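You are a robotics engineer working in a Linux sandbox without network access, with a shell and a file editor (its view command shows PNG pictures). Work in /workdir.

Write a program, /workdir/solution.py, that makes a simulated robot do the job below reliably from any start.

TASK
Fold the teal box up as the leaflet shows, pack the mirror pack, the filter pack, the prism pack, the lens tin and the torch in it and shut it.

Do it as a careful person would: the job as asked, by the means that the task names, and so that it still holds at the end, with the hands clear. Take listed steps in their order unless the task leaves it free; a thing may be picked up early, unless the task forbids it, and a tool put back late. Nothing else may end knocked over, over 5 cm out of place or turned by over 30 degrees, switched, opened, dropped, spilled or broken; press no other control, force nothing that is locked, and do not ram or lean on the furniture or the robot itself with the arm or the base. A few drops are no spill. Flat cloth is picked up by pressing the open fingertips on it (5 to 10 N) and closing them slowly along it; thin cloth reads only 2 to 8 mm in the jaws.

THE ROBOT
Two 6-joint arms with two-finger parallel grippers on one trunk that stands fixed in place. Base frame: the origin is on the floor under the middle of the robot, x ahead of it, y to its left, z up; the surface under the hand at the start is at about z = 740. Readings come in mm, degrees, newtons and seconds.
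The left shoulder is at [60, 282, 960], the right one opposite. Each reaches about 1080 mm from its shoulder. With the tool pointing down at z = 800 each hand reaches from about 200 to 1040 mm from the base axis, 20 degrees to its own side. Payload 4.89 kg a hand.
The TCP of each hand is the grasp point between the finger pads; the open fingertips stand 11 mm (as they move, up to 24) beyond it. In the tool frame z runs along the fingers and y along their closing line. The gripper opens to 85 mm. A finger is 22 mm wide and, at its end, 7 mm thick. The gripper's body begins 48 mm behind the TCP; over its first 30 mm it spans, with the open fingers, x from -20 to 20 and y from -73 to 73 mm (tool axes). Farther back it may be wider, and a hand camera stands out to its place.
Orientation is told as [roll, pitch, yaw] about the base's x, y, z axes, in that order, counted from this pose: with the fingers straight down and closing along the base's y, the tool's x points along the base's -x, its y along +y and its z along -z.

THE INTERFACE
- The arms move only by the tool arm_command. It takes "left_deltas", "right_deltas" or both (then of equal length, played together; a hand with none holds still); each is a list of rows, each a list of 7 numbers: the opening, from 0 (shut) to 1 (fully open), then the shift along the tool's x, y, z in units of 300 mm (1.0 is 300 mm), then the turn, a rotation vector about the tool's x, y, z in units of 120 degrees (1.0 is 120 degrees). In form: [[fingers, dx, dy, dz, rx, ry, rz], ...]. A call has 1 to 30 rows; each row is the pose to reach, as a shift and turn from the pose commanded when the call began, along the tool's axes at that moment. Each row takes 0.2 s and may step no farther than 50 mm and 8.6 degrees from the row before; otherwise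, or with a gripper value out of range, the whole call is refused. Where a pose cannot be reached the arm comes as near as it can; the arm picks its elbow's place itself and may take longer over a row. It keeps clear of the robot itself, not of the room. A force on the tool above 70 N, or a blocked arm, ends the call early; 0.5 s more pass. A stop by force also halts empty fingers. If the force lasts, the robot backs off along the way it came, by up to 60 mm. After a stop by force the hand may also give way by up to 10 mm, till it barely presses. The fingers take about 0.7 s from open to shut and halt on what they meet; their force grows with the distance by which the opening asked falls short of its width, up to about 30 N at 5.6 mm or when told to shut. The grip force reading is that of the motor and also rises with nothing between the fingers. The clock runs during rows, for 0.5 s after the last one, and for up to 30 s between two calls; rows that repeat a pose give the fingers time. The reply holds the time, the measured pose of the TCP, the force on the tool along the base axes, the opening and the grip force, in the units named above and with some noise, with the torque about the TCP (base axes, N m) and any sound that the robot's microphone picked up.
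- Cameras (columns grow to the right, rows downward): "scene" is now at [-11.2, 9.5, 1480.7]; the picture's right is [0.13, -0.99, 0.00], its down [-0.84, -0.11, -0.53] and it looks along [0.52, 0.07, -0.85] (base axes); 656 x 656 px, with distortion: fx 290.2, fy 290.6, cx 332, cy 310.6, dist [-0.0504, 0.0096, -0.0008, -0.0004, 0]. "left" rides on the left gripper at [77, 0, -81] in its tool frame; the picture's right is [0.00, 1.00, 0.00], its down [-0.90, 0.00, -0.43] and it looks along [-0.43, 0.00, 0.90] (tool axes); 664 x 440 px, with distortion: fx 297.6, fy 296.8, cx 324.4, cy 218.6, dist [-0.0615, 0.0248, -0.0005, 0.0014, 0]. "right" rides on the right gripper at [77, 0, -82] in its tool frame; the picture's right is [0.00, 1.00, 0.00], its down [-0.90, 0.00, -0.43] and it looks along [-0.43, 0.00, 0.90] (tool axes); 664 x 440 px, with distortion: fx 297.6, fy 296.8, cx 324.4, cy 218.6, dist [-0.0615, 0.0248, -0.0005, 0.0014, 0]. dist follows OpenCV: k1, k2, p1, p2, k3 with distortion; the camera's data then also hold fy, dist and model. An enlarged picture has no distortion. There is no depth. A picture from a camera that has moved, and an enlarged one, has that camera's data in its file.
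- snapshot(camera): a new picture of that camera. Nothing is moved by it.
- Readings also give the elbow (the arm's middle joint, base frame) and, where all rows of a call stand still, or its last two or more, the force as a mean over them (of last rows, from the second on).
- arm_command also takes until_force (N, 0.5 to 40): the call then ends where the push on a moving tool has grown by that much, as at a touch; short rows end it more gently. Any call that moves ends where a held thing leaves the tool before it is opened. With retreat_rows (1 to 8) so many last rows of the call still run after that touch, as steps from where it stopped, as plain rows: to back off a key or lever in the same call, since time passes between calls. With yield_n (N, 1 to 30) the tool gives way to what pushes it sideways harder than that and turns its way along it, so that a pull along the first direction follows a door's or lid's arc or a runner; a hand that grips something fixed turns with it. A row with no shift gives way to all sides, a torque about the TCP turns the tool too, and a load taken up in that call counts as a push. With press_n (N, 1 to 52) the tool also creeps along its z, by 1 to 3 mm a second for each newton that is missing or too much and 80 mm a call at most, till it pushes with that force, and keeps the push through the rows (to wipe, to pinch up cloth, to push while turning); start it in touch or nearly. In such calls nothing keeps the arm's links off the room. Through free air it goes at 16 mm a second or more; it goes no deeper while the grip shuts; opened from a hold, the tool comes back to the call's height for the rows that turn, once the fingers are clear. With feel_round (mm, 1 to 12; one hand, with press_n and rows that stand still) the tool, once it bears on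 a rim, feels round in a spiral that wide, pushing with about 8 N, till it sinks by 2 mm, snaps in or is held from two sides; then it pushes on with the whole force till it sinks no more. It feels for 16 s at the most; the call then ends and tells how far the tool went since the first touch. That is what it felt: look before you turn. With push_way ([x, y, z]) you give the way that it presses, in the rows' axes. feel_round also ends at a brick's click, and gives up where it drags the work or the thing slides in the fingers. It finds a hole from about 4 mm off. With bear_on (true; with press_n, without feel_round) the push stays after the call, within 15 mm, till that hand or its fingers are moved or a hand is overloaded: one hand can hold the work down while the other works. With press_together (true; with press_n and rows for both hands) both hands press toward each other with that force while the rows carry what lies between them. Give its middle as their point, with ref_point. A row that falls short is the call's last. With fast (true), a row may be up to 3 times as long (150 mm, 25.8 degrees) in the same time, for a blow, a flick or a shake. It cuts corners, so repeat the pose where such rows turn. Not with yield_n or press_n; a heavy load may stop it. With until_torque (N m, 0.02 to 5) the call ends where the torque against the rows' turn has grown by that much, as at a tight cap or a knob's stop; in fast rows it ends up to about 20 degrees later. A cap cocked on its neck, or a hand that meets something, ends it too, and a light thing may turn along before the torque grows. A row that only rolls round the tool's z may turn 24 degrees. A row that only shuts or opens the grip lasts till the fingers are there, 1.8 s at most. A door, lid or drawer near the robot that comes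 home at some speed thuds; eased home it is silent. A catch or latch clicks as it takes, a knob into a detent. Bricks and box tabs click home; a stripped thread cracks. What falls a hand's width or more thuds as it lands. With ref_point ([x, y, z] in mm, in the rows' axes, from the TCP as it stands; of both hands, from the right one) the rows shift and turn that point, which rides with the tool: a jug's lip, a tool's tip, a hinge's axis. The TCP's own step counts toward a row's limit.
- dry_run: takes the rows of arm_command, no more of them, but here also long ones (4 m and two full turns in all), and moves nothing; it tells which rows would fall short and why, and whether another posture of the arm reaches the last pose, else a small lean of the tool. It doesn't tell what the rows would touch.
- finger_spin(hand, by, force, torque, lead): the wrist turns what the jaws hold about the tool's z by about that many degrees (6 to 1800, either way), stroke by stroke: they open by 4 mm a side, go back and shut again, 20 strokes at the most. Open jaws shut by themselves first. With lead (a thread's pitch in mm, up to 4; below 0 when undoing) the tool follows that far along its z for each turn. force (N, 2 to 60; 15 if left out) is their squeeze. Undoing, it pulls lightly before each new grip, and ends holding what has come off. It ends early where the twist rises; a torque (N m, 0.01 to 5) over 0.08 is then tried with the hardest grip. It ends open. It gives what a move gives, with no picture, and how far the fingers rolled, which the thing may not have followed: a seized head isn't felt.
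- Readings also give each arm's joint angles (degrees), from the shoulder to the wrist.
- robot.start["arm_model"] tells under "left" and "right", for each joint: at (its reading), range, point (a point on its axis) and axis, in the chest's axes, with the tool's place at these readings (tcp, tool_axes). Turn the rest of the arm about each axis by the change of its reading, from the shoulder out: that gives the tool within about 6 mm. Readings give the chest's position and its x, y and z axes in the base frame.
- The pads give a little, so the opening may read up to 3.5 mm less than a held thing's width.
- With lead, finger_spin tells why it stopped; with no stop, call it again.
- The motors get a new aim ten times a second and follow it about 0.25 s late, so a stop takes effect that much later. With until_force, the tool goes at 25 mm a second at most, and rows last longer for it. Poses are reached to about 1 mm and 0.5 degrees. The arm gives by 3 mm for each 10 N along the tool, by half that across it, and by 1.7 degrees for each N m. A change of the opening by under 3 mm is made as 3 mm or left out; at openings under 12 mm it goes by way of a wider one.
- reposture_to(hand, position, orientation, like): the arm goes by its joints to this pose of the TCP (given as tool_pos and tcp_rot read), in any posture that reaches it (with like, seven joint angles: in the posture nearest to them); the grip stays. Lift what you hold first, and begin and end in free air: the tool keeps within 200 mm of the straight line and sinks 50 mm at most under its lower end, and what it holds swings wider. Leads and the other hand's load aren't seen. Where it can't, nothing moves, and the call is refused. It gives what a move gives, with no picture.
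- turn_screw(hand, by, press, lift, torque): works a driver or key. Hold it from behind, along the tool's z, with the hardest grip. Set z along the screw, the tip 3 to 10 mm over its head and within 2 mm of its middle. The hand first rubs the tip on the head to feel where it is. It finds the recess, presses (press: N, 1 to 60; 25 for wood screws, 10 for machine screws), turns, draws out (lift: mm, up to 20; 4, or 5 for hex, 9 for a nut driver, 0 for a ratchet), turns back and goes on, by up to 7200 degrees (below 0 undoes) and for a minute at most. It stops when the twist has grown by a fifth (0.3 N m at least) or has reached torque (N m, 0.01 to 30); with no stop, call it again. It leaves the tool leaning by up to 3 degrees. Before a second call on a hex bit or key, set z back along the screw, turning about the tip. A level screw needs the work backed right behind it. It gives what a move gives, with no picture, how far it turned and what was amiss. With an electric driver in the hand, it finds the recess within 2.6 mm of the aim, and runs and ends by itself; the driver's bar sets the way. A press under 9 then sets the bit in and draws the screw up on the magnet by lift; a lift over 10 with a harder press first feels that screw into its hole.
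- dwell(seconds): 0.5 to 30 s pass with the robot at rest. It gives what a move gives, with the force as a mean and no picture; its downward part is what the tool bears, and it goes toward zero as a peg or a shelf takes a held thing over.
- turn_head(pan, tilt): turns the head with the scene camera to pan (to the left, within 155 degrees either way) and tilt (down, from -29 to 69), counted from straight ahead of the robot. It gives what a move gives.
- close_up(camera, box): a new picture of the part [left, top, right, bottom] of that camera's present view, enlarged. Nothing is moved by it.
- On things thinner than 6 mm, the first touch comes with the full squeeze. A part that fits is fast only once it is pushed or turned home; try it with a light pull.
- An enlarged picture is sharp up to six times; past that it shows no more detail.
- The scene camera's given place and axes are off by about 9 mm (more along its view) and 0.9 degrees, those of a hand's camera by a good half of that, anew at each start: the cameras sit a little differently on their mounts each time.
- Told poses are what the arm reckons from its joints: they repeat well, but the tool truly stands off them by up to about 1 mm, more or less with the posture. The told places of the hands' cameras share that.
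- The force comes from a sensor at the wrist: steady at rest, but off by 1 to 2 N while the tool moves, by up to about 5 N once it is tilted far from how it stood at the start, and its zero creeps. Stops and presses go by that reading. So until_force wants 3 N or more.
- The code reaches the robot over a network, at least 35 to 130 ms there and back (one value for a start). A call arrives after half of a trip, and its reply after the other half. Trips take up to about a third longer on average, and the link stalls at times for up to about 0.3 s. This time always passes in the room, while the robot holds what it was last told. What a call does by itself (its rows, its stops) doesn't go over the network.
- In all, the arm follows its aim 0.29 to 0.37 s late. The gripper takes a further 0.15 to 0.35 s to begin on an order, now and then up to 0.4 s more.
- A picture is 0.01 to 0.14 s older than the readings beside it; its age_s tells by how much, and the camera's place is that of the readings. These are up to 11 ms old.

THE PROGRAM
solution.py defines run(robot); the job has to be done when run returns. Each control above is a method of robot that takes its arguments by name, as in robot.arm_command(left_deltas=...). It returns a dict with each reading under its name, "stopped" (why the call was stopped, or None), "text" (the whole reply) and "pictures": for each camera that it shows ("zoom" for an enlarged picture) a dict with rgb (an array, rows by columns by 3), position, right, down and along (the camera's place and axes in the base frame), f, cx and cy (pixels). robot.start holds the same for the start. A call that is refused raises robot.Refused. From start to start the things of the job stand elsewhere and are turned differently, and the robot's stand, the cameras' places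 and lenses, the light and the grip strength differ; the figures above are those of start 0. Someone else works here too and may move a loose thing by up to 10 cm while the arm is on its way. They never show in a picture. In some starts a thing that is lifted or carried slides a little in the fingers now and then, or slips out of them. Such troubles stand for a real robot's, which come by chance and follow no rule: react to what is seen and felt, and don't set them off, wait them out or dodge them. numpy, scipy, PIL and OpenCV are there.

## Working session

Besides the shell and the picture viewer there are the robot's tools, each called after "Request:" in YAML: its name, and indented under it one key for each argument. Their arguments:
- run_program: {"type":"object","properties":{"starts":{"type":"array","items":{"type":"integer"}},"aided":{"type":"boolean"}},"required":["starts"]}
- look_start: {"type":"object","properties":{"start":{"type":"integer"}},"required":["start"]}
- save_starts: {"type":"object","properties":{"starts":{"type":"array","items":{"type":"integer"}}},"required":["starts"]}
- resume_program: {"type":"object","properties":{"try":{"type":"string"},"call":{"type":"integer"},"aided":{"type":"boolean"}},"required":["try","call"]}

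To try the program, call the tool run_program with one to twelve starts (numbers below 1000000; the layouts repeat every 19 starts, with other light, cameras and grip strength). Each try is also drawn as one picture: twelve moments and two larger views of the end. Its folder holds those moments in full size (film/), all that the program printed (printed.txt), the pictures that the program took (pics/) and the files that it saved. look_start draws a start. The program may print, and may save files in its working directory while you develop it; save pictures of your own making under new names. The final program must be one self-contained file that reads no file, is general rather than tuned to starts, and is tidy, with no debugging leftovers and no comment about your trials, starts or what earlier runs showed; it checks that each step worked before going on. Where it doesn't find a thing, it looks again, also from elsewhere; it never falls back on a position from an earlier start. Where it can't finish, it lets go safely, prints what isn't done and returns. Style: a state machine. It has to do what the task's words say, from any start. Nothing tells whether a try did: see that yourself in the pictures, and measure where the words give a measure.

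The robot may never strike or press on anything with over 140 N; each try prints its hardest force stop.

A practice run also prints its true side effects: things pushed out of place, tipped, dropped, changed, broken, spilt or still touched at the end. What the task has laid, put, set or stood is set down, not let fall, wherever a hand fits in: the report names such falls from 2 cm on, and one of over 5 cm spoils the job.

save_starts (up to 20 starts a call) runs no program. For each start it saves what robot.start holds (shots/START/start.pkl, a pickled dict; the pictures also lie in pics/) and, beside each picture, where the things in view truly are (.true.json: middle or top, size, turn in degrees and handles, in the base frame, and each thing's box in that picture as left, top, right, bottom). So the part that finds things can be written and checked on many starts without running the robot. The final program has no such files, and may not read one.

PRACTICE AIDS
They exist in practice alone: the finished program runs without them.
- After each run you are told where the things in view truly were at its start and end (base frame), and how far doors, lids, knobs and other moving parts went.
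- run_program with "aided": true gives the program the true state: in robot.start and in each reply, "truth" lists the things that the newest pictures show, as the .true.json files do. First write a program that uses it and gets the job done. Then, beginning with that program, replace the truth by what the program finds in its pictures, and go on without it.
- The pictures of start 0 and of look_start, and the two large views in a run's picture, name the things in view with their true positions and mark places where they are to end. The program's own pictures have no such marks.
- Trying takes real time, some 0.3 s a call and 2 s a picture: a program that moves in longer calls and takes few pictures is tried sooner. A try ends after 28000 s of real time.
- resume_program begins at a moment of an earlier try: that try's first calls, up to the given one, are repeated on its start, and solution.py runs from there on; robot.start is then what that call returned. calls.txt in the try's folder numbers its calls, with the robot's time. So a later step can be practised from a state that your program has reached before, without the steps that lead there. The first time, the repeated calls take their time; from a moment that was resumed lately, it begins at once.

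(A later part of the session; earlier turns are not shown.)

Request:
run_program:
  starts: [236,237,238,239,240,241,242,243,244,245,246,247]
  aided: false

```text
start 236: the program ran to its end; ended at 1549 s after 675 calls; force stops 0; side effects: none; picture: runs/072_start236/film.png
truly, at the start (base frame, mm): teal box middle [535.0, 177.0, 741.0], turned -83.0 degrees; mirror pack middle [479.0, -131.0, 753.0], turned -92.0 degrees; teal box inside top [537.0, 177.0, 743.0], turned -83.0 degrees; filter pack middle [476.0, -221.0, 752.0], turned -92.0 degrees; prism pack middle [394.0, -128.0, 755.0], turned -92.0 degrees; lens tin middle [391.0, -218.0, 753.0], turned -92.0 degrees; torch middle [308.0, -169.0, 753.0], turned -92.0 degrees; blue cloth middle [611.0, -409.0, 766.0], its own corners [[733.0, -405.0, 745.0], [625.0, -445.0, 745.0], [490.0, -435.0, 764.0], [623.0, -415.0, 792.0]], 20% lying open; teal box right side middle [548.0, 67.0, 741.0], turned to 0.0 degrees (shut 90.0, open 0.0); teal box back wall middle [650.0, 191.0, 741.0], turned to -0.0 degrees (shut 90.0, open 0.0); teal box front wall middle [420.0, 163.0, 741.0], turned to -0.0 degrees (shut 90.0, open 0.0); teal box right back ear middle [663.0, 81.0, 741.0], turned to 0.0 degrees (shut 90.0, open 0.0); teal box left side middle [522.0, 287.0, 741.0], turned to 0.0 degrees (shut 90.0, open 0.0); teal box right front ear middle [432.0, 53.0, 741.0], turned to -0.0 degrees (shut 90.0, open 0.0); teal box wall top middle [393.0, 160.0, 741.0], turned to -0.0 degrees (shut 90.0, open 0.0); grey tray middle [635.0, -435.0, 752.0], turned 180.0 degrees
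truly, at the end (base frame, mm): teal box middle [438.0, 292.0, 741.0], turned -89.0 degrees; teal box inside top [440.0, 292.0, 743.0], turned -89.0 degrees; cream goods tray middle [393.0, -173.0, 746.0], turned -92.0 degrees; teal box left lid wing middle [440.0, 375.0, 770.0], turned to 87.7 degrees (shut 90.0, open 0.0); teal box left side middle [437.0, 379.0, 766.0], turned to 89.6 degrees (shut 90.0, open 0.0); orange t-shirt middle [645.0, 655.0, 746.0], its own corners (two of the hem, then the upper outer ends) [[811.0, 779.0, 742.0], [479.0, 779.0, 742.0], [576.0, 676.0, 745.0], [714.0, 671.0, 745.0]], the middle of its top edge [645.0, 755.0, 746.0], 49% lying open; teal box lid middle [444.0, 292.0, 789.0], turned to 91.4 degrees (shut 90.0, open 0.0); teal box right side middle [439.0, 205.0, 766.0], turned to 89.3 degrees (shut 90.0, open 0.0); teal box right lid wing middle [442.0, 209.0, 770.0], turned to 87.7 degrees (shut 90.0, open 0.0); teal box wall top middle [350.0, 291.0, 790.0], turned to 89.1 degrees (shut 90.0, open 0.0); teal box back wall middle [530.0, 293.0, 766.0], turned to 88.9 degrees (shut 90.0, open 0.0); teal box lid flap middle [357.0, 291.0, 769.0], turned to 88.6 degrees (shut 90.0, open 0.0); teal box inner wall middle [354.0, 291.0, 766.0], turned to 90.1 degrees (shut 90.0, open 0.0); teal box front wall middle [346.0, 291.0, 766.0], turned to 89.4 degrees (shut 90.0, open 0.0); blue cloth middle [611.0, -409.0, 766.0], its own corners [[733.0, -405.0, 745.0], [625.0, -445.0, 745.0], [490.0, -435.0, 764.0], [623.0, -415.0, 792.0]], 20% lying open
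truly, parts that move: teal box right side turns from 90 (shut) to 0 (open) degrees: 0 at the start, 0 to 144.8 on the way, 89.3 at the end; teal box back wall turns from 90 (shut) to 0 (open) degrees: -0 at the start, -0.2 to 90.5 on the way, 88.9 at the end; teal box front wall turns from 90 (shut) to 0 (open) degrees: -0 at the start, -0 to 90.5 on the way, 89.4 at the end; teal box right back ear turns from 90 (shut) to 0 (open) degrees: 0 at the start, -24.3 to 147.2 on the way, 89.5 at the end; teal box left side turns from 90 (shut) to 0 (open) degrees: 0 at the start, 0 to 147 on the way, 89.6 at the end; teal box right front ear turns from 90 (shut) to 0 (open) degrees: -0 at the start, -24.4 to 133.8 on the way, 89.6 at the end; teal box wall top turns from 90 (shut) to 0 (open) degrees: -0 at the start, -0 to 97.5 on the way, 89.1 at the end; teal box inner wall turns from 90 (shut) to 0 (open) degrees: 0 at the start, 0 to 108.3 on the way, 90.1 at the end
find_blank: the views of the blank don't agree
pack_good: a good has slipped out of the fingers
The box is packed and shut.

start 237: the program ran to its end; ended at 1197 s after 526 calls; force stops 0; side effects: none; picture: runs/072_start237/film.png
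truly, at the start (base frame, mm): teal box middle [570.0, 221.0, 741.0], turned -83.0 degrees; mirror pack middle [539.0, -159.0, 753.0], turned -96.0 degrees; teal box inside top [572.0, 221.0, 743.0], turned -83.0 degrees; filter pack middle [529.0, -249.0, 752.0], turned -96.0 degrees; prism pack middle [454.0, -150.0, 755.0], turned -96.0 degrees; lens tin middle [445.0, -240.0, 753.0], turned -96.0 degrees; torch middle [365.0, -187.0, 753.0], turned -96.0 degrees; blue cloth middle [661.0, -408.0, 766.0], its own corners [[783.0, -405.0, 745.0], [675.0, -445.0, 745.0], [540.0, -435.0, 764.0], [673.0, -415.0, 792.0]], 20% lying open; grey tray middle [685.0, -435.0, 752.0], turned -180.0 degrees; teal box right side middle [584.0, 111.0, 741.0], turned to 0.0 degrees (shut 90.0, open 0.0); teal box front wall middle [455.0, 206.0, 741.0], turned to -0.0 degrees (shut 90.0, open 0.0); teal box back wall middle [685.0, 236.0, 741.0], turned to -0.0 degrees (shut 90.0, open 0.0); teal box left side middle [556.0, 330.0, 741.0], turned to 0.0 degrees (shut 90.0, open 0.0); teal box wall top middle [428.0, 202.0, 741.0], turned to -0.0 degrees (shut 90.0, open 0.0); teal box right front ear middle [468.0, 96.0, 741.0], turned to -0.0 degrees (shut 90.0, open 0.0); teal box right back ear middle [699.0, 126.0, 741.0], turned to 0.0 degrees (shut 90.0, open 0.0)
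truly, at the end (base frame, mm): teal box middle [438.0, 295.0, 741.0], turned -89.0 degrees; teal box inside top [440.0, 295.0, 743.0], turned -89.0 degrees; cream goods tray middle [450.0, -195.0, 746.0], turned -96.0 degrees; teal box left lid wing middle [439.0, 378.0, 771.0], turned to 87.7 degrees (shut 90.0, open 0.0); teal box left side middle [436.0, 382.0, 766.0], turned to 89.6 degrees (shut 90.0, open 0.0); teal box lid middle [444.0, 296.0, 790.0], turned to 91.0 degrees (shut 90.0, open 0.0); teal box right side middle [440.0, 209.0, 766.0], turned to 89.5 degrees (shut 90.0, open 0.0); teal box right lid wing middle [442.0, 213.0, 771.0], turned to 87.7 degrees (shut 90.0, open 0.0); orange t-shirt middle [695.0, 655.0, 746.0], its own corners (two of the hem, then the upper outer ends) [[861.0, 779.0, 742.0], [528.0, 779.0, 742.0], [626.0, 676.0, 745.0], [763.0, 672.0, 745.0]], the middle of its top edge [695.0, 755.0, 746.0], 49% lying open; teal box wall top middle [349.0, 293.0, 790.0], turned to 89.7 degrees (shut 90.0, open 0.0); teal box back wall middle [530.0, 298.0, 766.0], turned to 89.0 degrees (shut 90.0, open 0.0); teal box lid flap middle [357.0, 294.0, 770.0], turned to 88.9 degrees (shut 90.0, open 0.0); teal box inner wall middle [353.0, 293.0, 766.0], turned to 89.5 degrees (shut 90.0, open 0.0); teal box front wall middle [346.0, 293.0, 766.0], turned to 89.4 degrees (shut 90.0, open 0.0)
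truly, parts that move: teal box right side turns from 90 (shut) to 0 (open) degrees: 0 at the start, 0 to 146.5 on the way, 89.5 at the end; teal box front wall turns from 90 (shut) to 0 (open) degrees: -0 at the start, -0 to 90.6 on the way, 89.4 at the end; teal box back wall turns from 90 (shut) to 0 (open) degrees: -0 at the start, -0 to 90.4 on the way, 89 at the end; teal box left side turns from 90 (shut) to 0 (open) degrees: 0 at the start, 0 to 147.2 on the way, 89.6 at the end; teal box wall top turns from 90 (shut) to 0 (open) degrees: -0 at the start, -0 to 97.3 on the way, 89.7 at the end; teal box right front ear turns from 90 (shut) to 0 (open) degrees: -0 at the start, -27.9 to 134.8 on the way, 89.6 at the end; teal box right back ear turns from 90 (shut) to 0 (open) degrees: 0 at the start, -27.9 to 145.3 on the way, 89.6 at the end; teal box inner wall turns from 90 (shut) to 0 (open) degrees: 0 at the start, 0 to 108.4 on the way, 89.5 at the end
The box is packed and shut.

start 238: the program ran to its end; ended at 1164 s after 520 calls; force stops 0; side effects: none; picture: runs/072_start238/film.png
truly, at the start (base frame, mm): teal box middle [405.0, 253.0, 741.0], turned -77.0 degrees; mirror pack middle [489.0, 39.0, 753.0], turned -89.0 degrees; teal box inside top [407.0, 253.0, 743.0], turned -77.0 degrees; filter pack middle [489.0, -51.0, 752.0], turned -89.0 degrees; prism pack middle [404.0, 38.0, 755.0], turned -89.0 degrees; lens tin middle [404.0, -52.0, 753.0], turned -89.0 degrees; torch middle [319.0, -8.0, 753.0], turned -89.0 degrees; teal box left lid wing middle [606.0, 403.0, 741.0], turned to 0.0 degrees (shut 90.0, open 0.0); blue cloth middle [661.0, -309.0, 766.0], its own corners [[783.0, -305.0, 745.0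], [675.0, -345.0, 745.0], [540.0, -335.0, 764.0], [673.0, -315.0, 792.0]], 20% lying open; cream goods tray middle [404.0, -7.0, 746.0], turned -89.0 degrees; teal box left back ear middle [492.0, 386.0, 741.0], turned to 0.0 degrees (shut 90.0, open 0.0); teal box lid middle [625.0, 304.0, 741.0], turned to 0.0 degrees (shut 90.0, open 0.0); grey tray middle [685.0, -335.0, 752.0], turned 180.0 degrees; teal box lid flap middle [729.0, 328.0, 741.0], turned to 0.0 degrees (shut 90.0, open 0.0); teal box back wall middle [518.0, 279.0, 741.0], turned to -0.0 degrees (shut 90.0, open 0.0); orange t-shirt middle [695.0, 755.0, 746.0], its own corners (two of the hem, then the upper outer ends) [[861.0, 879.0, 742.0], [529.0, 879.0, 742.0], [626.0, 776.0, 745.0], [764.0, 771.0, 745.0]], the middle of its top edge [695.0, 855.0, 746.0], 49% lying open
truly, at the end (base frame, mm): teal box middle [434.0, 294.0, 741.0], turned -89.0 degrees; teal box inside top [435.0, 294.0, 743.0], turned -89.0 degrees; cream goods tray middle [404.0, -7.0, 746.0], turned -89.0 degrees; teal box left lid wing middle [434.0, 377.0, 771.0], turned to 87.8 degrees (shut 90.0, open 0.0); teal box left side middle [432.0, 381.0, 766.0], turned to 89.8 degrees (shut 90.0, open 0.0); teal box lid middle [439.0, 294.0, 789.0], turned to 90.8 degrees (shut 90.0, open 0.0); teal box right side middle [436.0, 207.0, 766.0], turned to 89.5 degrees (shut 90.0, open 0.0); teal box right lid wing middle [438.0, 211.0, 771.0], turned to 87.7 degrees (shut 90.0, open 0.0); teal box wall top middle [345.0, 292.0, 789.0], turned to 92.7 degrees (shut 90.0, open 0.0); teal box back wall middle [526.0, 296.0, 766.0], turned to 89.2 degrees (shut 90.0, open 0.0); teal box lid flap middle [353.0, 292.0, 770.0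], turned to 89.1 degrees (shut 90.0, open 0.0); teal box inner wall middle [349.0, 292.0, 766.0], turned to 86.4 degrees (shut 90.0, open 0.0); teal box front wall middle [342.0, 292.0, 766.0], turned to 89.4 degrees (shut 90.0, open 0.0); orange t-shirt middle [695.0, 755.0, 746.0], its own corners (two of the hem, then the upper outer ends) [[861.0, 879.0, 742.0], [529.0, 879.0, 742.0], [626.0, 776.0, 745.0], [764.0, 771.0, 745.0]], the middle of its top edge [695.0, 855.0, 746.0], 49% lying open; blue cloth middle [661.0, -309.0, 766.0], its own corners [[783.0, -305.0, 745.0], [675.0, -345.0, 745.0], [540.0, -335.0, 764.0], [673.0, -315.0, 792.0]], 20% lying open; grey tray middle [685.0, -335.0, 752.0], turned 180.0 degrees
truly, parts that move: teal box left lid wing turns from 90 (shut) to 0 (open) degrees: 0 at the start, 0 to 127.6 on the way, 87.8 at the end; teal box left back ear turns from 90 (shut) to 0 (open) degrees: 0 at the start, -28 to 144.1 on the way, 89.5 at the end; teal box lid turns from 90 (shut) to 0 (open) degrees: 0 at the start, -0.2 to 90.8 on the way, 90.8 at the end; teal box lid flap turns from 90 (shut) to 0 (open) degrees: 0 at the start, 0 to 123.9 on the way, 89.1 at the end; teal box back wall turns from 90 (shut) to 0 (open) degrees: -0 at the start, -0 to 90.2 on the way, 89.2 at the end; teal box right side turns from 90 (shut) to 0 (open) degrees: 0 at the start, 0 to 145.3 on the way, 89.5 at the end; teal box right front ear turns from 90 (shut) to 0 (open) degrees: -0 at the start, -25.6 to 137.4 on the way, 89.6 at the end; teal box right back ear turns from 90 (shut) to 0 (open) degrees: 0 at the start, -25.6 to 145.8 on the way, 89.5 at the end
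The box is packed and shut.

start 239: the program ran to its end; ended at 1228 s after 545 calls; force stops 0; side effects: none; picture: runs/072_start239/film.png
truly, at the start (base frame, mm): teal box middle [548.0, 189.0, 741.0], turned -24.0 degrees; mirror pack middle [521.0, -119.0, 753.0], turned -83.0 degrees; teal box inside top [549.0, 191.0, 743.0], turned -24.0 degrees; filter pack middle [532.0, -208.0, 752.0], turned -83.0 degrees; prism pack middle [437.0, -128.0, 755.0], turned -83.0 degrees; lens tin middle [447.0, -218.0, 753.0], turned -83.0 degrees; torch middle [357.0, -183.0, 753.0], turned -83.0 degrees; teal box back wall middle [596.0, 295.0, 741.0], turned to -0.0 degrees (shut 90.0, open 0.0); teal box right back ear middle [696.0, 249.0, 741.0], turned to 0.0 degrees (shut 90.0, open 0.0); teal box lid middle [641.0, 396.0, 741.0], turned to 0.0 degrees (shut 90.0, open 0.0); teal box right lid wing middle [735.0, 357.0, 741.0], turned to 0.0 degrees (shut 90.0, open 0.0); teal box right side middle [649.0, 144.0, 741.0], turned to 0.0 degrees (shut 90.0, open 0.0); teal box left back ear middle [495.0, 340.0, 741.0], turned to 0.0 degrees (shut 90.0, open 0.0); teal box left lid wing middle [551.0, 440.0, 741.0], turned to 0.0 degrees (shut 90.0, open 0.0); teal box left side middle [447.0, 235.0, 741.0], turned to 0.0 degrees (shut 90.0, open 0.0); blue cloth middle [661.0, -409.0, 766.0], its own corners [[783.0, -405.0, 745.0], [675.0, -445.0, 745.0], [540.0, -435.0, 764.0], [673.0, -415.0, 792.0]], 20% lying open
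truly, at the end (base frame, mm): teal box middle [437.0, 296.0, 741.0], turned -89.0 degrees; teal box inside top [438.0, 296.0, 743.0], turned -89.0 degrees; cream goods tray middle [442.0, -173.0, 746.0], turned -83.0 degrees; teal box left lid wing middle [439.0, 378.0, 771.0], turned to 87.7 degrees (shut 90.0, open 0.0); teal box left side middle [435.0, 383.0, 766.0], turned to 89.2 degrees (shut 90.0, open 0.0); teal box lid middle [443.0, 296.0, 789.0], turned to 91.9 degrees (shut 90.0, open 0.0); teal box right side middle [438.0, 209.0, 766.0], turned to 89.5 degrees (shut 90.0, open 0.0); teal box right lid wing middle [441.0, 213.0, 771.0], turned to 87.7 degrees (shut 90.0, open 0.0); orange t-shirt middle [695.0, 655.0, 746.0], its own corners (two of the hem, then the upper outer ends) [[861.0, 779.0, 742.0], [529.0, 779.0, 742.0], [626.0, 676.0, 745.0], [764.0, 671.0, 745.0]], the middle of its top edge [695.0, 755.0, 746.0], 49% lying open; teal box wall top middle [348.0, 294.0, 790.0], turned to 90.0 degrees (shut 90.0, open 0.0); teal box back wall middle [529.0, 297.0, 766.0], turned to 88.2 degrees (shut 90.0, open 0.0); teal box lid flap middle [356.0, 294.0, 770.0], turned to 87.9 degrees (shut 90.0, open 0.0); teal box inner wall middle [352.0, 294.0, 766.0], turned to 89.1 degrees (shut 90.0, open 0.0); teal box front wall middle [345.0, 294.0, 766.0], turned to 89.4 degrees (shut 90.0, open 0.0)
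truly, parts that move: teal box back wall turns from 90 (shut) to 0 (open) degrees: -0 at the start, -0.1 to 90.4 on the way, 88.2 at the end; teal box right back ear turns from 90 (shut) to 0 (open) degrees: 0 at the start, -28.3 to 144.3 on the way, 89.5 at the end; teal box lid turns from 90 (shut) to 0 (open) degrees: 0 at the start, -0.2 to 91.9 on the way, 91.9 at the end; teal box right lid wing turns from 90 (shut) to 0 (open) degrees: 0 at the start, 0 to 127.5 on the way, 87.7 at the end; teal box right side turns from 90 (shut) to 0 (open) degrees: 0 at the start, 0 to 146.8 on the way, 89.5 at the end; teal box left back ear turns from 90 (shut) to 0 (open) degrees: 0 at the start, -24.3 to 147 on the way, 89.4 at the end; teal box left lid wing turns from 90 (shut) to 0 (open) degrees: 0 at the start, 0 to 127.5 on the way, 87.7 at the end; teal box left side turns from 90 (shut) to 0 (open) degrees: 0 at the start, 0 to 144.8 on the way, 89.2 at the end
The box is packed and shut.

start 240: the program ran to its end; ended at 1167 s after 527 calls; force stops 0; side effects: none; picture: runs/072_start240/film.png
truly, at the start (base frame, mm): teal box middle [447.0, 221.0, 741.0], turned -58.0 degrees; mirror pack middle [396.0, -66.0, 753.0], turned -1.0 degrees; teal box inside top [448.0, 222.0, 743.0], turned -58.0 degrees; filter pack middle [486.0, -67.0, 752.0], turned -1.0 degrees; prism pack middle [395.0, -151.0, 755.0], turned -1.0 degrees; lens tin middle [485.0, -152.0, 753.0], turned -1.0 degrees; torch middle [439.0, -237.0, 753.0], turned -1.0 degrees; teal box right side middle [505.0, 127.0, 741.0], turned to 0.0 degrees (shut 90.0, open 0.0); blue cloth middle [711.0, -358.0, 766.0], its own corners [[833.0, -355.0, 745.0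], [725.0, -395.0, 745.0], [590.0, -385.0, 764.0], [723.0, -365.0, 792.0]], 20% lying open; teal box right back ear middle [603.0, 188.0, 741.0], turned to 0.0 degrees (shut 90.0, open 0.0); teal box back wall middle [545.0, 282.0, 741.0], turned to -0.0 degrees (shut 90.0, open 0.0); grey tray middle [735.0, -385.0, 752.0], turned -180.0 degrees; teal box right front ear middle [406.0, 65.0, 741.0], turned to -0.0 degrees (shut 90.0, open 0.0); teal box right lid wing middle [695.0, 257.0, 741.0], turned to 0.0 degrees (shut 90.0, open 0.0); teal box front wall middle [349.0, 159.0, 741.0], turned to -0.0 degrees (shut 90.0, open 0.0); teal box lid middle [639.0, 340.0, 741.0], turned to 0.0 degrees (shut 90.0, open 0.0)
truly, at the end (base frame, mm): teal box middle [435.0, 289.0, 741.0], turned -88.0 degrees; teal box inside top [437.0, 289.0, 743.0], turned -88.0 degrees; cream goods tray middle [440.0, -152.0, 746.0], turned -1.0 degrees; teal box left lid wing middle [436.0, 372.0, 770.0], turned to 87.8 degrees (shut 90.0, open 0.0); teal box left side middle [431.0, 376.0, 766.0], turned to 89.7 degrees (shut 90.0, open 0.0); teal box right side middle [439.0, 202.0, 766.0], turned to 89.6 degrees (shut 90.0, open 0.0); teal box right lid wing middle [443.0, 206.0, 770.0], turned to 87.8 degrees (shut 90.0, open 0.0); teal box lid middle [442.0, 289.0, 789.0], turned to 93.1 degrees (shut 90.0, open 0.0); teal box back wall middle [528.0, 293.0, 766.0], turned to 87.4 degrees (shut 90.0, open 0.0); teal box wall top middle [347.0, 285.0, 789.0], turned to 92.5 degrees (shut 90.0, open 0.0); teal box lid flap middle [355.0, 286.0, 768.0], turned to 86.5 degrees (shut 90.0, open 0.0); teal box inner wall middle [350.0, 285.0, 766.0], turned to 86.7 degrees (shut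 90.0, open 0.0); teal box front wall middle [343.0, 285.0, 766.0], turned to 89.4 degrees (shut 90.0, open 0.0); orange t-shirt middle [745.0, 705.0, 746.0], its own corners (two of the hem, then the upper outer ends) [[911.0, 829.0, 742.0], [578.0, 829.0, 742.0], [676.0, 726.0, 745.0], [813.0, 722.0, 745.0]], the middle of its top edge [745.0, 805.0, 746.0], 49% lying open; blue cloth middle [711.0, -358.0, 766.0], its own corners [[833.0, -355.0, 745.0], [725.0, -395.0, 745.0], [590.0, -385.0, 764.0], [723.0, -365.0, 792.0]], 20% lying open
truly, parts that move: teal box right side turns from 90 (shut) to 0 (open) degrees: 0 at the start, 0 to 145.5 on the way, 89.6 at the end; teal box right back ear turns from 90 (shut) to 0 (open) degrees: 0 at the start, -26.1 to 145.4 on the way, 89.4 at the end; teal box back wall turns from 90 (shut) to 0 (open) degrees: -0 at the start, -0.4 to 90 on the way, 87.4 at the end; teal box right front ear turns from 90 (shut) to 0 (open) degrees: -0 at the start, -26.1 to 135.6 on the way, 89.6 at the end; teal box right lid wing turns from 90 (shut) to 0 (open) degrees: 0 at the start, 0 to 126.4 on the way, 87.8 at the end; teal box front wall turns from 90 (shut) to 0 (open) degrees: -0 at the start, -0 to 90.8 on the way, 89.4 at the end; teal box lid turns from 90 (shut) to 0 (open) degrees: 0 at the start, -0.2 to 93.1 on the way, 93.1 at the end; teal box inner wall turns from 90 (shut) to 0 (open) degrees: -0 at the start, -0 to 109.1 on the way, 86.7 at the end
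The box is packed and shut.

start 241: the program ran to its end; ended at 1170 s after 523 calls; force stops 0; side effects: none; picture: runs/072_start241/film.png
truly, at the start (base frame, mm): teal box middle [478.0, 216.0, 741.0], turned -101.0 degrees; mirror pack middle [574.0, -78.0, 753.0], turned -88.0 degrees; teal box inside top [480.0, 215.0, 743.0], turned -101.0 degrees; filter pack middle [577.0, -168.0, 752.0], turned -88.0 degrees; prism pack middle [489.0, -80.0, 755.0], turned -88.0 degrees; lens tin middle [492.0, -170.0, 753.0], turned -88.0 degrees; torch middle [405.0, -128.0, 753.0], turned -88.0 degrees; teal box left lid wing middle [723.0, 269.0, 741.0], turned to 0.0 degrees (shut 90.0, open 0.0); teal box lid middle [700.0, 171.0, 741.0], turned to 0.0 degrees (shut 90.0, open 0.0); teal box left back ear middle [613.0, 301.0, 741.0], turned to 0.0 degrees (shut 90.0, open 0.0); teal box back wall middle [591.0, 193.0, 741.0], turned to -0.0 degrees (shut 90.0, open 0.0); teal box lid flap middle [804.0, 150.0, 741.0], turned to 0.0 degrees (shut 90.0, open 0.0); teal box right lid wing middle [683.0, 71.0, 741.0], turned to 0.0 degrees (shut 90.0, open 0.0); teal box left side middle [500.0, 324.0, 741.0], turned to 0.0 degrees (shut 90.0, open 0.0); teal box right back ear middle [569.0, 85.0, 741.0], turned to 0.0 degrees (shut 90.0, open 0.0); cream goods tray middle [490.0, -125.0, 746.0], turned -88.0 degrees
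truly, at the end (base frame, mm): teal box middle [438.0, 294.0, 741.0], turned -91.0 degrees; teal box inside top [439.0, 294.0, 743.0], turned -91.0 degrees; cream goods tray middle [493.0, -126.0, 746.0], turned -88.0 degrees; teal box left lid wing middle [442.0, 376.0, 771.0], turned to 87.7 degrees (shut 90.0, open 0.0); teal box left side middle [439.0, 380.0, 766.0], turned to 89.6 degrees (shut 90.0, open 0.0); teal box lid middle [444.0, 293.0, 790.0], turned to 91.1 degrees (shut 90.0, open 0.0); teal box right side middle [436.0, 207.0, 766.0], turned to 89.3 degrees (shut 90.0, open 0.0); teal box right lid wing middle [439.0, 211.0, 771.0], turned to 87.7 degrees (shut 90.0, open 0.0); teal box wall top middle [349.0, 295.0, 789.0], turned to 91.2 degrees (shut 90.0, open 0.0); teal box lid flap middle [357.0, 295.0, 770.0], turned to 88.8 degrees (shut 90.0, open 0.0); teal box back wall middle [530.0, 292.0, 766.0], turned to 88.8 degrees (shut 90.0, open 0.0); teal box inner wall middle [353.0, 295.0, 766.0], turned to 87.9 degrees (shut 90.0, open 0.0); teal box front wall middle [346.0, 295.0, 766.0], turned to 89.4 degrees (shut 90.0, open 0.0); orange t-shirt middle [745.0, 705.0, 746.0], its own corners (two of the hem, then the upper outer ends) [[911.0, 829.0, 742.0], [579.0, 829.0, 742.0], [676.0, 726.0, 745.0], [814.0, 721.0, 745.0]], the middle of its top edge [745.0, 805.0, 746.0], 49% lying open; blue cloth middle [711.0, -359.0, 766.0], its own corners [[833.0, -355.0, 745.0], [725.0, -395.0, 745.0], [590.0, -385.0, 764.0], [723.0, -365.0, 792.0]], 20% lying open
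truly, parts that move: teal box left lid wing turns from 90 (shut) to 0 (open) degrees: 0 at the start, 0 to 128.1 on the way, 87.7 at the end; teal box lid turns from 90 (shut) to 0 (open) degrees: 0 at the start, -0.2 to 91.1 on the way, 91.1 at the end; teal box left back ear turns from 90 (shut) to 0 (open) degrees: 0 at the start, -27.9 to 143.4 on the way, 89.5 at the end; teal box back wall turns from 90 (shut) to 0 (open) degrees: -0 at the start, -0.4 to 90.2 on the way, 88.8 at the end; teal box lid flap turns from 90 (shut) to 0 (open) degrees: 0 at the start, 0 to 122.8 on the way, 88.8 at the end; teal box right lid wing turns from 90 (shut) to 0 (open) degrees: 0 at the start, 0 to 126.2 on the way, 87.7 at the end; teal box left side turns from 90 (shut) to 0 (open) degrees: 0 at the start, 0 to 146.7 on the way, 89.6 at the end; teal box right back ear turns from 90 (shut) to 0 (open) degrees: 0 at the start, -27.4 to 145.9 on the way, 89.5 at the end
The box is packed and shut.

start 242: the program ran to its end; ended at 1208 s after 519 calls; force stops 0; side effects: none; picture: runs/072_start242/film.png
truly, at the start (base frame, mm): teal box middle [530.0, 247.0, 741.0], turned -122.0 degrees; mirror pack middle [443.0, -186.0, 753.0], turned 178.0 degrees; teal box inside top [531.0, 246.0, 743.0], turned -122.0 degrees; filter pack middle [353.0, -184.0, 752.0], turned 178.0 degrees; prism pack middle [446.0, -101.0, 755.0], turned 178.0 degrees; lens tin middle [356.0, -99.0, 753.0], turned 178.0 degrees; torch middle [404.0, -15.0, 753.0], turned 178.0 degrees; blue cloth middle [661.0, -359.0, 766.0], its own corners [[783.0, -355.0, 745.0], [675.0, -395.0, 745.0], [540.0, -385.0, 764.0], [673.0, -365.0, 792.0]], 20% lying open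; grey tray middle [685.0, -385.0, 752.0], turned 180.0 degrees; teal box right side middle [471.0, 153.0, 741.0], turned to 0.0 degrees (shut 90.0, open 0.0); teal box back wall middle [628.0, 186.0, 741.0], turned to -0.0 degrees (shut 90.0, open 0.0); teal box right back ear middle [569.0, 92.0, 741.0], turned to 0.0 degrees (shut 90.0, open 0.0); teal box front wall middle [431.0, 308.0, 741.0], turned to -0.0 degrees (shut 90.0, open 0.0); teal box right front ear middle [372.0, 215.0, 741.0], turned to -0.0 degrees (shut 90.0, open 0.0); teal box left side middle [588.0, 341.0, 741.0], turned to 0.0 degrees (shut 90.0, open 0.0); teal box wall top middle [408.0, 323.0, 741.0], turned to -0.0 degrees (shut 90.0, open 0.0)
truly, at the end (base frame, mm): teal box middle [437.0, 293.0, 741.0], turned -90.0 degrees; teal box inside top [439.0, 293.0, 743.0], turned -90.0 degrees; cream goods tray middle [401.0, -100.0, 746.0], turned 178.0 degrees; teal box left lid wing middle [439.0, 376.0, 771.0], turned to 87.7 degrees (shut 90.0, open 0.0); teal box left side middle [436.0, 380.0, 766.0], turned to 89.4 degrees (shut 90.0, open 0.0); teal box lid middle [443.0, 293.0, 789.0], turned to 91.2 degrees (shut 90.0, open 0.0); teal box right side middle [438.0, 207.0, 766.0], turned to 89.3 degrees (shut 90.0, open 0.0); teal box right lid wing middle [440.0, 211.0, 771.0], turned to 87.7 degrees (shut 90.0, open 0.0); teal box wall top middle [349.0, 293.0, 789.0], turned to 91.0 degrees (shut 90.0, open 0.0); teal box back wall middle [529.0, 294.0, 766.0], turned to 88.9 degrees (shut 90.0, open 0.0); teal box lid flap middle [356.0, 293.0, 770.0], turned to 88.7 degrees (shut 90.0, open 0.0); teal box inner wall middle [352.0, 293.0, 766.0], turned to 88.1 degrees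 (shut 90.0, open 0.0); orange t-shirt middle [695.0, 705.0, 746.0], its own corners (two of the hem, then the upper outer ends) [[861.0, 829.0, 742.0], [529.0, 829.0, 742.0], [626.0, 726.0, 745.0], [764.0, 721.0, 745.0]], the middle of its top edge [695.0, 805.0, 746.0], 49% lying open; teal box front wall middle [345.0, 293.0, 766.0], turned to 89.4 degrees (shut 90.0, open 0.0); blue cloth middle [661.0, -359.0, 766.0], its own corners [[783.0, -355.0, 745.0], [675.0, -395.0, 745.0], [540.0, -385.0, 764.0], [673.0, -365.0, 792.0]], 20% lying open
truly, parts that move: teal box right side turns from 90 (shut) to 0 (open) degrees: 0 at the start, 0 to 144.8 on the way, 89.3 at the end; teal box back wall turns from 90 (shut) to 0 (open) degrees: -0 at the start, -0 to 90.5 on the way, 88.9 at the end; teal box right back ear turns from 90 (shut) to 0 (open) degrees: 0 at the start, -24.3 to 145.2 on the way, 89.5 at the end; teal box front wall turns from 90 (shut) to 0 (open) degrees: -0 at the start, -0 to 91.3 on the way, 89.4 at the end; teal box right front ear turns from 90 (shut) to 0 (open) degrees: -0 at the start, -24.3 to 137.5 on the way, 89.6 at the end; teal box left side turns from 90 (shut) to 0 (open) degrees: 0 at the start, 0 to 146.6 on the way, 89.4 at the end; teal box wall top turns from 90 (shut) to 0 (open) degrees: -0 at the start, -0 to 98 on the way, 91 at the end; teal box right lid wing turns from 90 (shut) to 0 (open) degrees: 0 at the start, 0 to 126.8 on the way, 87.7 at the end
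The box is packed and shut.

start 243: the program ran to its end; ended at 1222 s after 543 calls; force stops 0; side effects: none; picture: runs/072_start243/film.png
truly, at the start (base frame, mm): teal box middle [436.0, 217.0, 741.0], turned -85.0 degrees; mirror pack middle [479.0, -84.0, 753.0], turned -94.0 degrees; teal box inside top [438.0, 217.0, 743.0], turned -85.0 degrees; filter pack middle [473.0, -174.0, 752.0], turned -94.0 degrees; prism pack middle [394.0, -79.0, 755.0], turned -94.0 degrees; lens tin middle [388.0, -168.0, 753.0], turned -94.0 degrees; torch middle [306.0, -118.0, 753.0], turned -94.0 degrees; teal box lid middle [662.0, 235.0, 741.0], turned to 0.0 degrees (shut 90.0, open 0.0); teal box back wall middle [552.0, 226.0, 741.0], turned to -0.0 degrees (shut 90.0, open 0.0); teal box left lid wing middle [657.0, 336.0, 741.0], turned to 0.0 degrees (shut 90.0, open 0.0); teal box left back ear middle [542.0, 336.0, 741.0], turned to 0.0 degrees (shut 90.0, open 0.0); blue cloth middle [611.0, -359.0, 766.0], its own corners [[733.0, -355.0, 745.0], [625.0, -395.0, 745.0], [490.0, -385.0, 764.0], [623.0, -365.0, 792.0]], 20% lying open; teal box right lid wing middle [673.0, 135.0, 741.0], turned to 0.0 degrees (shut 90.0, open 0.0); teal box lid flap middle [768.0, 244.0, 741.0], turned to 0.0 degrees (shut 90.0, open 0.0); teal box right back ear middle [560.0, 116.0, 741.0], turned to 0.0 degrees (shut 90.0, open 0.0); kit box leaflet middle [889.0, -174.0, 873.0], turned -90.0 degrees
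truly, at the end (base frame, mm): teal box middle [435.0, 295.0, 741.0], turned -89.0 degrees; teal box inside top [437.0, 295.0, 743.0], turned -89.0 degrees; cream goods tray middle [391.0, -123.0, 746.0], turned -94.0 degrees; teal box left lid wing middle [437.0, 377.0, 771.0], turned to 87.8 degrees (shut 90.0, open 0.0); teal box left side middle [434.0, 381.0, 766.0], turned to 89.7 degrees (shut 90.0, open 0.0); orange t-shirt middle [645.0, 705.0, 746.0], its own corners (two of the hem, then the upper outer ends) [[811.0, 829.0, 742.0], [479.0, 829.0, 742.0], [576.0, 726.0, 745.0], [714.0, 721.0, 745.0]], the middle of its top edge [645.0, 805.0, 746.0], 49% lying open; teal box lid middle [442.0, 295.0, 789.0], turned to 91.7 degrees (shut 90.0, open 0.0); teal box right side middle [437.0, 208.0, 766.0], turned to 89.6 degrees (shut 90.0, open 0.0); teal box right lid wing middle [440.0, 212.0, 771.0], turned to 87.8 degrees (shut 90.0, open 0.0); teal box wall top middle [347.0, 293.0, 790.0], turned to 90.2 degrees (shut 90.0, open 0.0); teal box back wall middle [528.0, 296.0, 766.0], turned to 88.4 degrees (shut 90.0, open 0.0); teal box lid flap middle [355.0, 293.0, 769.0], turned to 88.2 degrees (shut 90.0, open 0.0); teal box inner wall middle [351.0, 293.0, 766.0], turned to 88.9 degrees (shut 90.0, open 0.0); teal box front wall middle [343.0, 293.0, 766.0], turned to 89.4 degrees (shut 90.0, open 0.0); blue cloth middle [611.0, -359.0, 766.0], its own corners [[733.0, -355.0, 745.0], [625.0, -395.0, 745.0], [490.0, -385.0, 764.0], [623.0, -365.0, 792.0]], 20% lying open; grey tray middle [635.0, -385.0, 752.0], turned 180.0 degrees
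truly, parts that move: teal box lid turns from 90 (shut) to 0 (open) degrees: 0 at the start, -0.2 to 91.7 on the way, 91.7 at the end; teal box back wall turns from 90 (shut) to 0 (open) degrees: -0 at the start, -0.3 to 90.3 on the way, 88.4 at the end; teal box left lid wing turns from 90 (shut) to 0 (open) degrees: 0 at the start, 0 to 127.5 on the way, 87.8 at the end; teal box left back ear turns from 90 (shut) to 0 (open) degrees: 0 at the start, -27.9 to 146.1 on the way, 89.5 at the end; teal box right lid wing turns from 90 (shut) to 0 (open) degrees: 0 at the start, 0 to 127.3 on the way, 87.8 at the end; teal box lid flap turns from 90 (shut) to 0 (open) degrees: 0 at the start, -0.6 to 121.3 on the way, 88.2 at the end; teal box right back ear turns from 90 (shut) to 0 (open) degrees: 0 at the start, -27.9 to 147.7 on the way, 89.5 at the end; teal box left side turns from 90 (shut) to 0 (open) degrees: 0 at the start, 0 to 146.7 on the way, 89.7 at the end
roll_front_wall: the box is not where it was
The box is packed and shut.

start 244: the program ran to its end; ended at 1259 s after 537 calls; force stops 0; side effects: none; picture: runs/072_start244/film.png
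truly, at the start (base frame, mm): teal box middle [508.0, 238.0, 741.0], turned 24.0 degrees; mirror pack middle [302.0, -56.0, 753.0], turned -9.0 degrees; teal box inside top [507.0, 240.0, 743.0], turned 24.0 degrees; filter pack middle [391.0, -70.0, 752.0], turned -9.0 degrees; prism pack middle [289.0, -140.0, 755.0], turned -9.0 degrees; lens tin middle [378.0, -154.0, 753.0], turned -9.0 degrees; torch middle [320.0, -231.0, 753.0], turned -9.0 degrees; blue cloth middle [611.0, -358.0, 766.0], its own corners [[733.0, -355.0, 745.0], [625.0, -395.0, 745.0], [490.0, -385.0, 764.0], [623.0, -365.0, 792.0]], 20% lying open; grey tray middle [635.0, -385.0, 752.0], turned -180.0 degrees; teal box front wall middle [555.0, 133.0, 741.0], turned to -0.0 degrees (shut 90.0, open 0.0); teal box wall top middle [567.0, 108.0, 741.0], turned to -0.0 degrees (shut 90.0, open 0.0); teal box inner wall middle [578.0, 83.0, 741.0], turned to 0.0 degrees (shut 90.0, open 0.0); teal box left side middle [407.0, 192.0, 741.0], turned to 0.0 degrees (shut 90.0, open 0.0); teal box right side middle [609.0, 284.0, 741.0], turned to 0.0 degrees (shut 90.0, open 0.0); teal box left front ear middle [455.0, 86.0, 741.0], turned to -0.0 degrees (shut 90.0, open 0.0); teal box right front ear middle [657.0, 177.0, 741.0], turned to -0.0 degrees (shut 90.0, open 0.0)
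truly, at the end (base frame, mm): teal box middle [439.0, 295.0, 741.0], turned -88.0 degrees; teal box inside top [441.0, 295.0, 743.0], turned -88.0 degrees; cream goods tray middle [334.0, -147.0, 746.0], turned -9.0 degrees; teal box left lid wing middle [439.0, 378.0, 771.0], turned to 87.8 degrees (shut 90.0, open 0.0); teal box left side middle [436.0, 382.0, 766.0], turned to 89.8 degrees (shut 90.0, open 0.0); orange t-shirt middle [645.0, 705.0, 746.0], its own corners (two of the hem, then the upper outer ends) [[811.0, 829.0, 742.0], [478.0, 829.0, 742.0], [576.0, 726.0, 745.0], [713.0, 722.0, 745.0]], the middle of its top edge [645.0, 805.0, 746.0], 49% lying open; teal box lid middle [445.0, 296.0, 789.0], turned to 91.5 degrees (shut 90.0, open 0.0); teal box right side middle [443.0, 209.0, 766.0], turned to 89.7 degrees (shut 90.0, open 0.0); teal box right lid wing middle [446.0, 213.0, 771.0], turned to 87.8 degrees (shut 90.0, open 0.0); teal box wall top middle [351.0, 292.0, 790.0], turned to 89.4 degrees (shut 90.0, open 0.0); teal box back wall middle [531.0, 299.0, 766.0], turned to 88.6 degrees (shut 90.0, open 0.0); teal box lid flap middle [359.0, 292.0, 770.0], turned to 88.3 degrees (shut 90.0, open 0.0); teal box inner wall middle [355.0, 292.0, 766.0], turned to 89.7 degrees (shut 90.0, open 0.0); teal box front wall middle [348.0, 292.0, 766.0], turned to 89.4 degrees (shut 90.0, open 0.0); blue cloth middle [611.0, -358.0, 766.0], its own corners [[733.0, -355.0, 745.0], [625.0, -395.0, 745.0], [490.0, -385.0, 764.0], [623.0, -365.0, 792.0]], 20% lying open; grey tray middle [635.0, -385.0, 752.0], turned -180.0 degrees
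truly, parts that move: teal box front wall turns from 90 (shut) to 0 (open) degrees: -0 at the start, -0 to 90.6 on the way, 89.4 at the end; teal box wall top turns from 90 (shut) to 0 (open) degrees: -0 at the start, -0 to 97.8 on the way, 89.4 at the end; teal box inner wall turns from 90 (shut) to 0 (open) degrees: 0 at the start, 0 to 109.3 on the way, 89.7 at the end; teal box left side turns from 90 (shut) to 0 (open) degrees: 0 at the start, 0 to 146.8 on the way, 89.8 at the end; teal box right side turns from 90 (shut) to 0 (open) degrees: 0 at the start, 0 to 146.5 on the way, 89.7 at the end; teal box left front ear turns from 90 (shut) to 0 (open) degrees: -0 at the start, -28 to 134.2 on the way, 89.6 at the end; teal box right front ear turns from 90 (shut) to 0 (open) degrees: -0 at the start, -27.9 to 135.3 on the way, 89.6 at the end; teal box back wall turns from 90 (shut) to 0 (open) degrees: -0 at the start, -0 to 90.2 on the way, 88.6 at the end
The box is packed and shut.

start 245: the program ran to its end; ended at 1273 s after 552 calls; force stops 0; side effects: none; picture: runs/072_start245/film.png
truly, at the start (base frame, mm): teal box middle [526.0, 225.0, 741.0], turned -70.0 degrees; mirror pack middle [334.0, -20.0, 753.0], turned 0.0 degrees; teal box inside top [527.0, 225.0, 743.0], turned -70.0 degrees; filter pack middle [424.0, -20.0, 752.0], turned 0.0 degrees; prism pack middle [334.0, -105.0, 755.0], turned 0.0 degrees; lens tin middle [424.0, -105.0, 753.0], turned 0.0 degrees; torch middle [379.0, -190.0, 753.0], turned 0.0 degrees; blue cloth middle [611.0, -359.0, 766.0], its own corners [[733.0, -355.0, 745.0], [625.0, -395.0, 745.0], [490.0, -385.0, 764.0], [623.0, -365.0, 792.0]], 20% lying open; grey tray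 middle [635.0, -385.0, 752.0], turned 180.0 degrees; teal box right side middle [563.0, 121.0, 741.0], turned to 0.0 degrees (shut 90.0, open 0.0); teal box back wall middle [635.0, 264.0, 741.0], turned to -0.0 degrees (shut 90.0, open 0.0); teal box right back ear middle [672.0, 160.0, 741.0], turned to 0.0 degrees (shut 90.0, open 0.0); teal box left side middle [488.0, 329.0, 741.0], turned to 0.0 degrees (shut 90.0, open 0.0); teal box front wall middle [417.0, 185.0, 741.0], turned to -0.0 degrees (shut 90.0, open 0.0); teal box left back ear middle [596.0, 368.0, 741.0], turned to 0.0 degrees (shut 90.0, open 0.0); teal box right front ear middle [453.0, 81.0, 741.0], turned to -0.0 degrees (shut 90.0, open 0.0)
truly, at the end (base frame, mm): teal box middle [437.0, 292.0, 741.0], turned -89.0 degrees; teal box inside top [439.0, 292.0, 743.0], turned -89.0 degrees; cream goods tray middle [379.0, -105.0, 746.0], turned 0.0 degrees; teal box left lid wing middle [439.0, 375.0, 771.0], turned to 87.7 degrees (shut 90.0, open 0.0); teal box left side middle [436.0, 379.0, 766.0], turned to 89.6 degrees (shut 90.0, open 0.0); orange t-shirt middle [645.0, 705.0, 746.0], its own corners (two of the hem, then the upper outer ends) [[811.0, 829.0, 742.0], [479.0, 829.0, 742.0], [576.0, 726.0, 745.0], [714.0, 721.0, 745.0]], the middle of its top edge [645.0, 805.0, 746.0], 49% lying open; teal box lid middle [443.0, 292.0, 789.0], turned to 91.3 degrees (shut 90.0, open 0.0); teal box right side middle [439.0, 205.0, 766.0], turned to 89.3 degrees (shut 90.0, open 0.0); teal box right lid wing middle [441.0, 209.0, 771.0], turned to 87.7 degrees (shut 90.0, open 0.0); teal box wall top middle [349.0, 291.0, 790.0], turned to 89.4 degrees (shut 90.0, open 0.0); teal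 box back wall middle [530.0, 293.0, 766.0], turned to 88.9 degrees (shut 90.0, open 0.0); teal box lid flap middle [357.0, 291.0, 769.0], turned to 88.7 degrees (shut 90.0, open 0.0); teal box inner wall middle [353.0, 291.0, 766.0], turned to 89.7 degrees (shut 90.0, open 0.0); teal box front wall middle [346.0, 291.0, 766.0], turned to 89.4 degrees (shut 90.0, open 0.0); blue cloth middle [611.0, -359.0, 766.0], its own corners [[733.0, -355.0, 745.0], [625.0, -395.0, 745.0], [490.0, -385.0, 764.0], [623.0, -365.0, 792.0]], 20% lying open; grey tray middle [635.0, -385.0, 752.0], turned 180.0 degrees
truly, parts that move: teal box right side turns from 90 (shut) to 0 (open) degrees: 0 at the start, 0 to 144.5 on the way, 89.3 at the end; teal box back wall turns from 90 (shut) to 0 (open) degrees: -0 at the start, -0.2 to 90.1 on the way, 88.9 at the end; teal box right back ear turns from 90 (shut) to 0 (open) degrees: 0 at the start, -23.5 to 146.7 on the way, 89.5 at the end; teal box left side turns from 90 (shut) to 0 (open) degrees: 0 at the start, 0 to 147.2 on the way, 89.6 at the end; teal box front wall turns from 90 (shut) to 0 (open) degrees: -0 at the start, -0 to 90.5 on the way, 89.4 at the end; teal box left back ear turns from 90 (shut) to 0 (open) degrees: 0 at the start, -30.1 to 145.3 on the way, 89.5 at the end; teal box right front ear turns from 90 (shut) to 0 (open) degrees: -0 at the start, -23.6 to 135.5 on the way, 89.6 at the end; teal box wall top turns from 90 (shut) to 0 (open) degrees: -0 at the start, -0 to 97.5 on the way, 89.4 at the end
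pack_good: the filter pack is not where it was
The box is packed and shut.

start 246: the program ran to its end; ended at 1211 s after 530 calls; force stops 0; side effects: none; picture: runs/072_start246/film.png
truly, at the start (base frame, mm): teal box middle [517.0, 192.0, 741.0], turned 34.0 degrees; mirror pack middle [340.0, -156.0, 753.0], turned 75.0 degrees; teal box inside top [516.0, 193.0, 743.0], turned 34.0 degrees; filter pack middle [364.0, -69.0, 752.0], turned 75.0 degrees; prism pack middle [422.0, -178.0, 755.0], turned 75.0 degrees; lens tin middle [446.0, -92.0, 753.0], turned 75.0 degrees; torch middle [516.0, -157.0, 753.0], turned 75.0 degrees; teal box right side middle [608.0, 254.0, 741.0], turned to 0.0 degrees (shut 90.0, open 0.0); teal box right front ear middle [674.0, 157.0, 741.0], turned to -0.0 degrees (shut 90.0, open 0.0); teal box front wall middle [582.0, 96.0, 741.0], turned to -0.0 degrees (shut 90.0, open 0.0); teal box wall top middle [597.0, 73.0, 741.0], turned to -0.0 degrees (shut 90.0, open 0.0); teal box inner wall middle [613.0, 51.0, 741.0], turned to 0.0 degrees (shut 90.0, open 0.0); teal box right back ear middle [543.0, 349.0, 741.0], turned to 0.0 degrees (shut 90.0, open 0.0); teal box back wall middle [451.0, 287.0, 741.0], turned to -0.0 degrees (shut 90.0, open 0.0); blue cloth middle [661.0, -409.0, 766.0], its own corners [[783.0, -405.0, 745.0], [675.0, -445.0, 745.0], [540.0, -435.0, 764.0], [673.0, -415.0, 792.0]], 20% lying open; teal box left side middle [425.0, 129.0, 741.0], turned to 0.0 degrees (shut 90.0, open 0.0)
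truly, at the end (base frame, mm): teal box middle [437.0, 296.0, 741.0], turned -88.0 degrees; teal box inside top [439.0, 296.0, 743.0], turned -88.0 degrees; cream goods tray middle [434.0, -135.0, 746.0], turned 75.0 degrees; teal box left lid wing middle [438.0, 379.0, 771.0], turned to 87.8 degrees (shut 90.0, open 0.0); teal box left side middle [435.0, 382.0, 766.0], turned to 89.9 degrees (shut 90.0, open 0.0); teal box lid middle [443.0, 296.0, 789.0], turned to 91.5 degrees (shut 90.0, open 0.0); teal box right side middle [440.0, 209.0, 766.0], turned to 89.9 degrees (shut 90.0, open 0.0); teal box right lid wing middle [443.0, 213.0, 771.0], turned to 87.8 degrees (shut 90.0, open 0.0); orange t-shirt middle [695.0, 655.0, 746.0], its own corners (two of the hem, then the upper outer ends) [[861.0, 779.0, 742.0], [528.0, 778.0, 742.0], [627.0, 676.0, 745.0], [764.0, 671.0, 745.0]], the middle of its top edge [695.0, 755.0, 746.0], 49% lying open; teal box wall top middle [349.0, 293.0, 789.0], turned to 91.7 degrees (shut 90.0, open 0.0); teal box back wall middle [529.0, 299.0, 766.0], turned to 88.5 degrees (shut 90.0, open 0.0); teal box lid flap middle [357.0, 293.0, 770.0], turned to 88.4 degrees (shut 90.0, open 0.0); teal box inner wall middle [353.0, 293.0, 766.0], turned to 87.4 degrees (shut 90.0, open 0.0); teal box front wall middle [345.0, 293.0, 766.0], turned to 89.4 degrees (shut 90.0, open 0.0)
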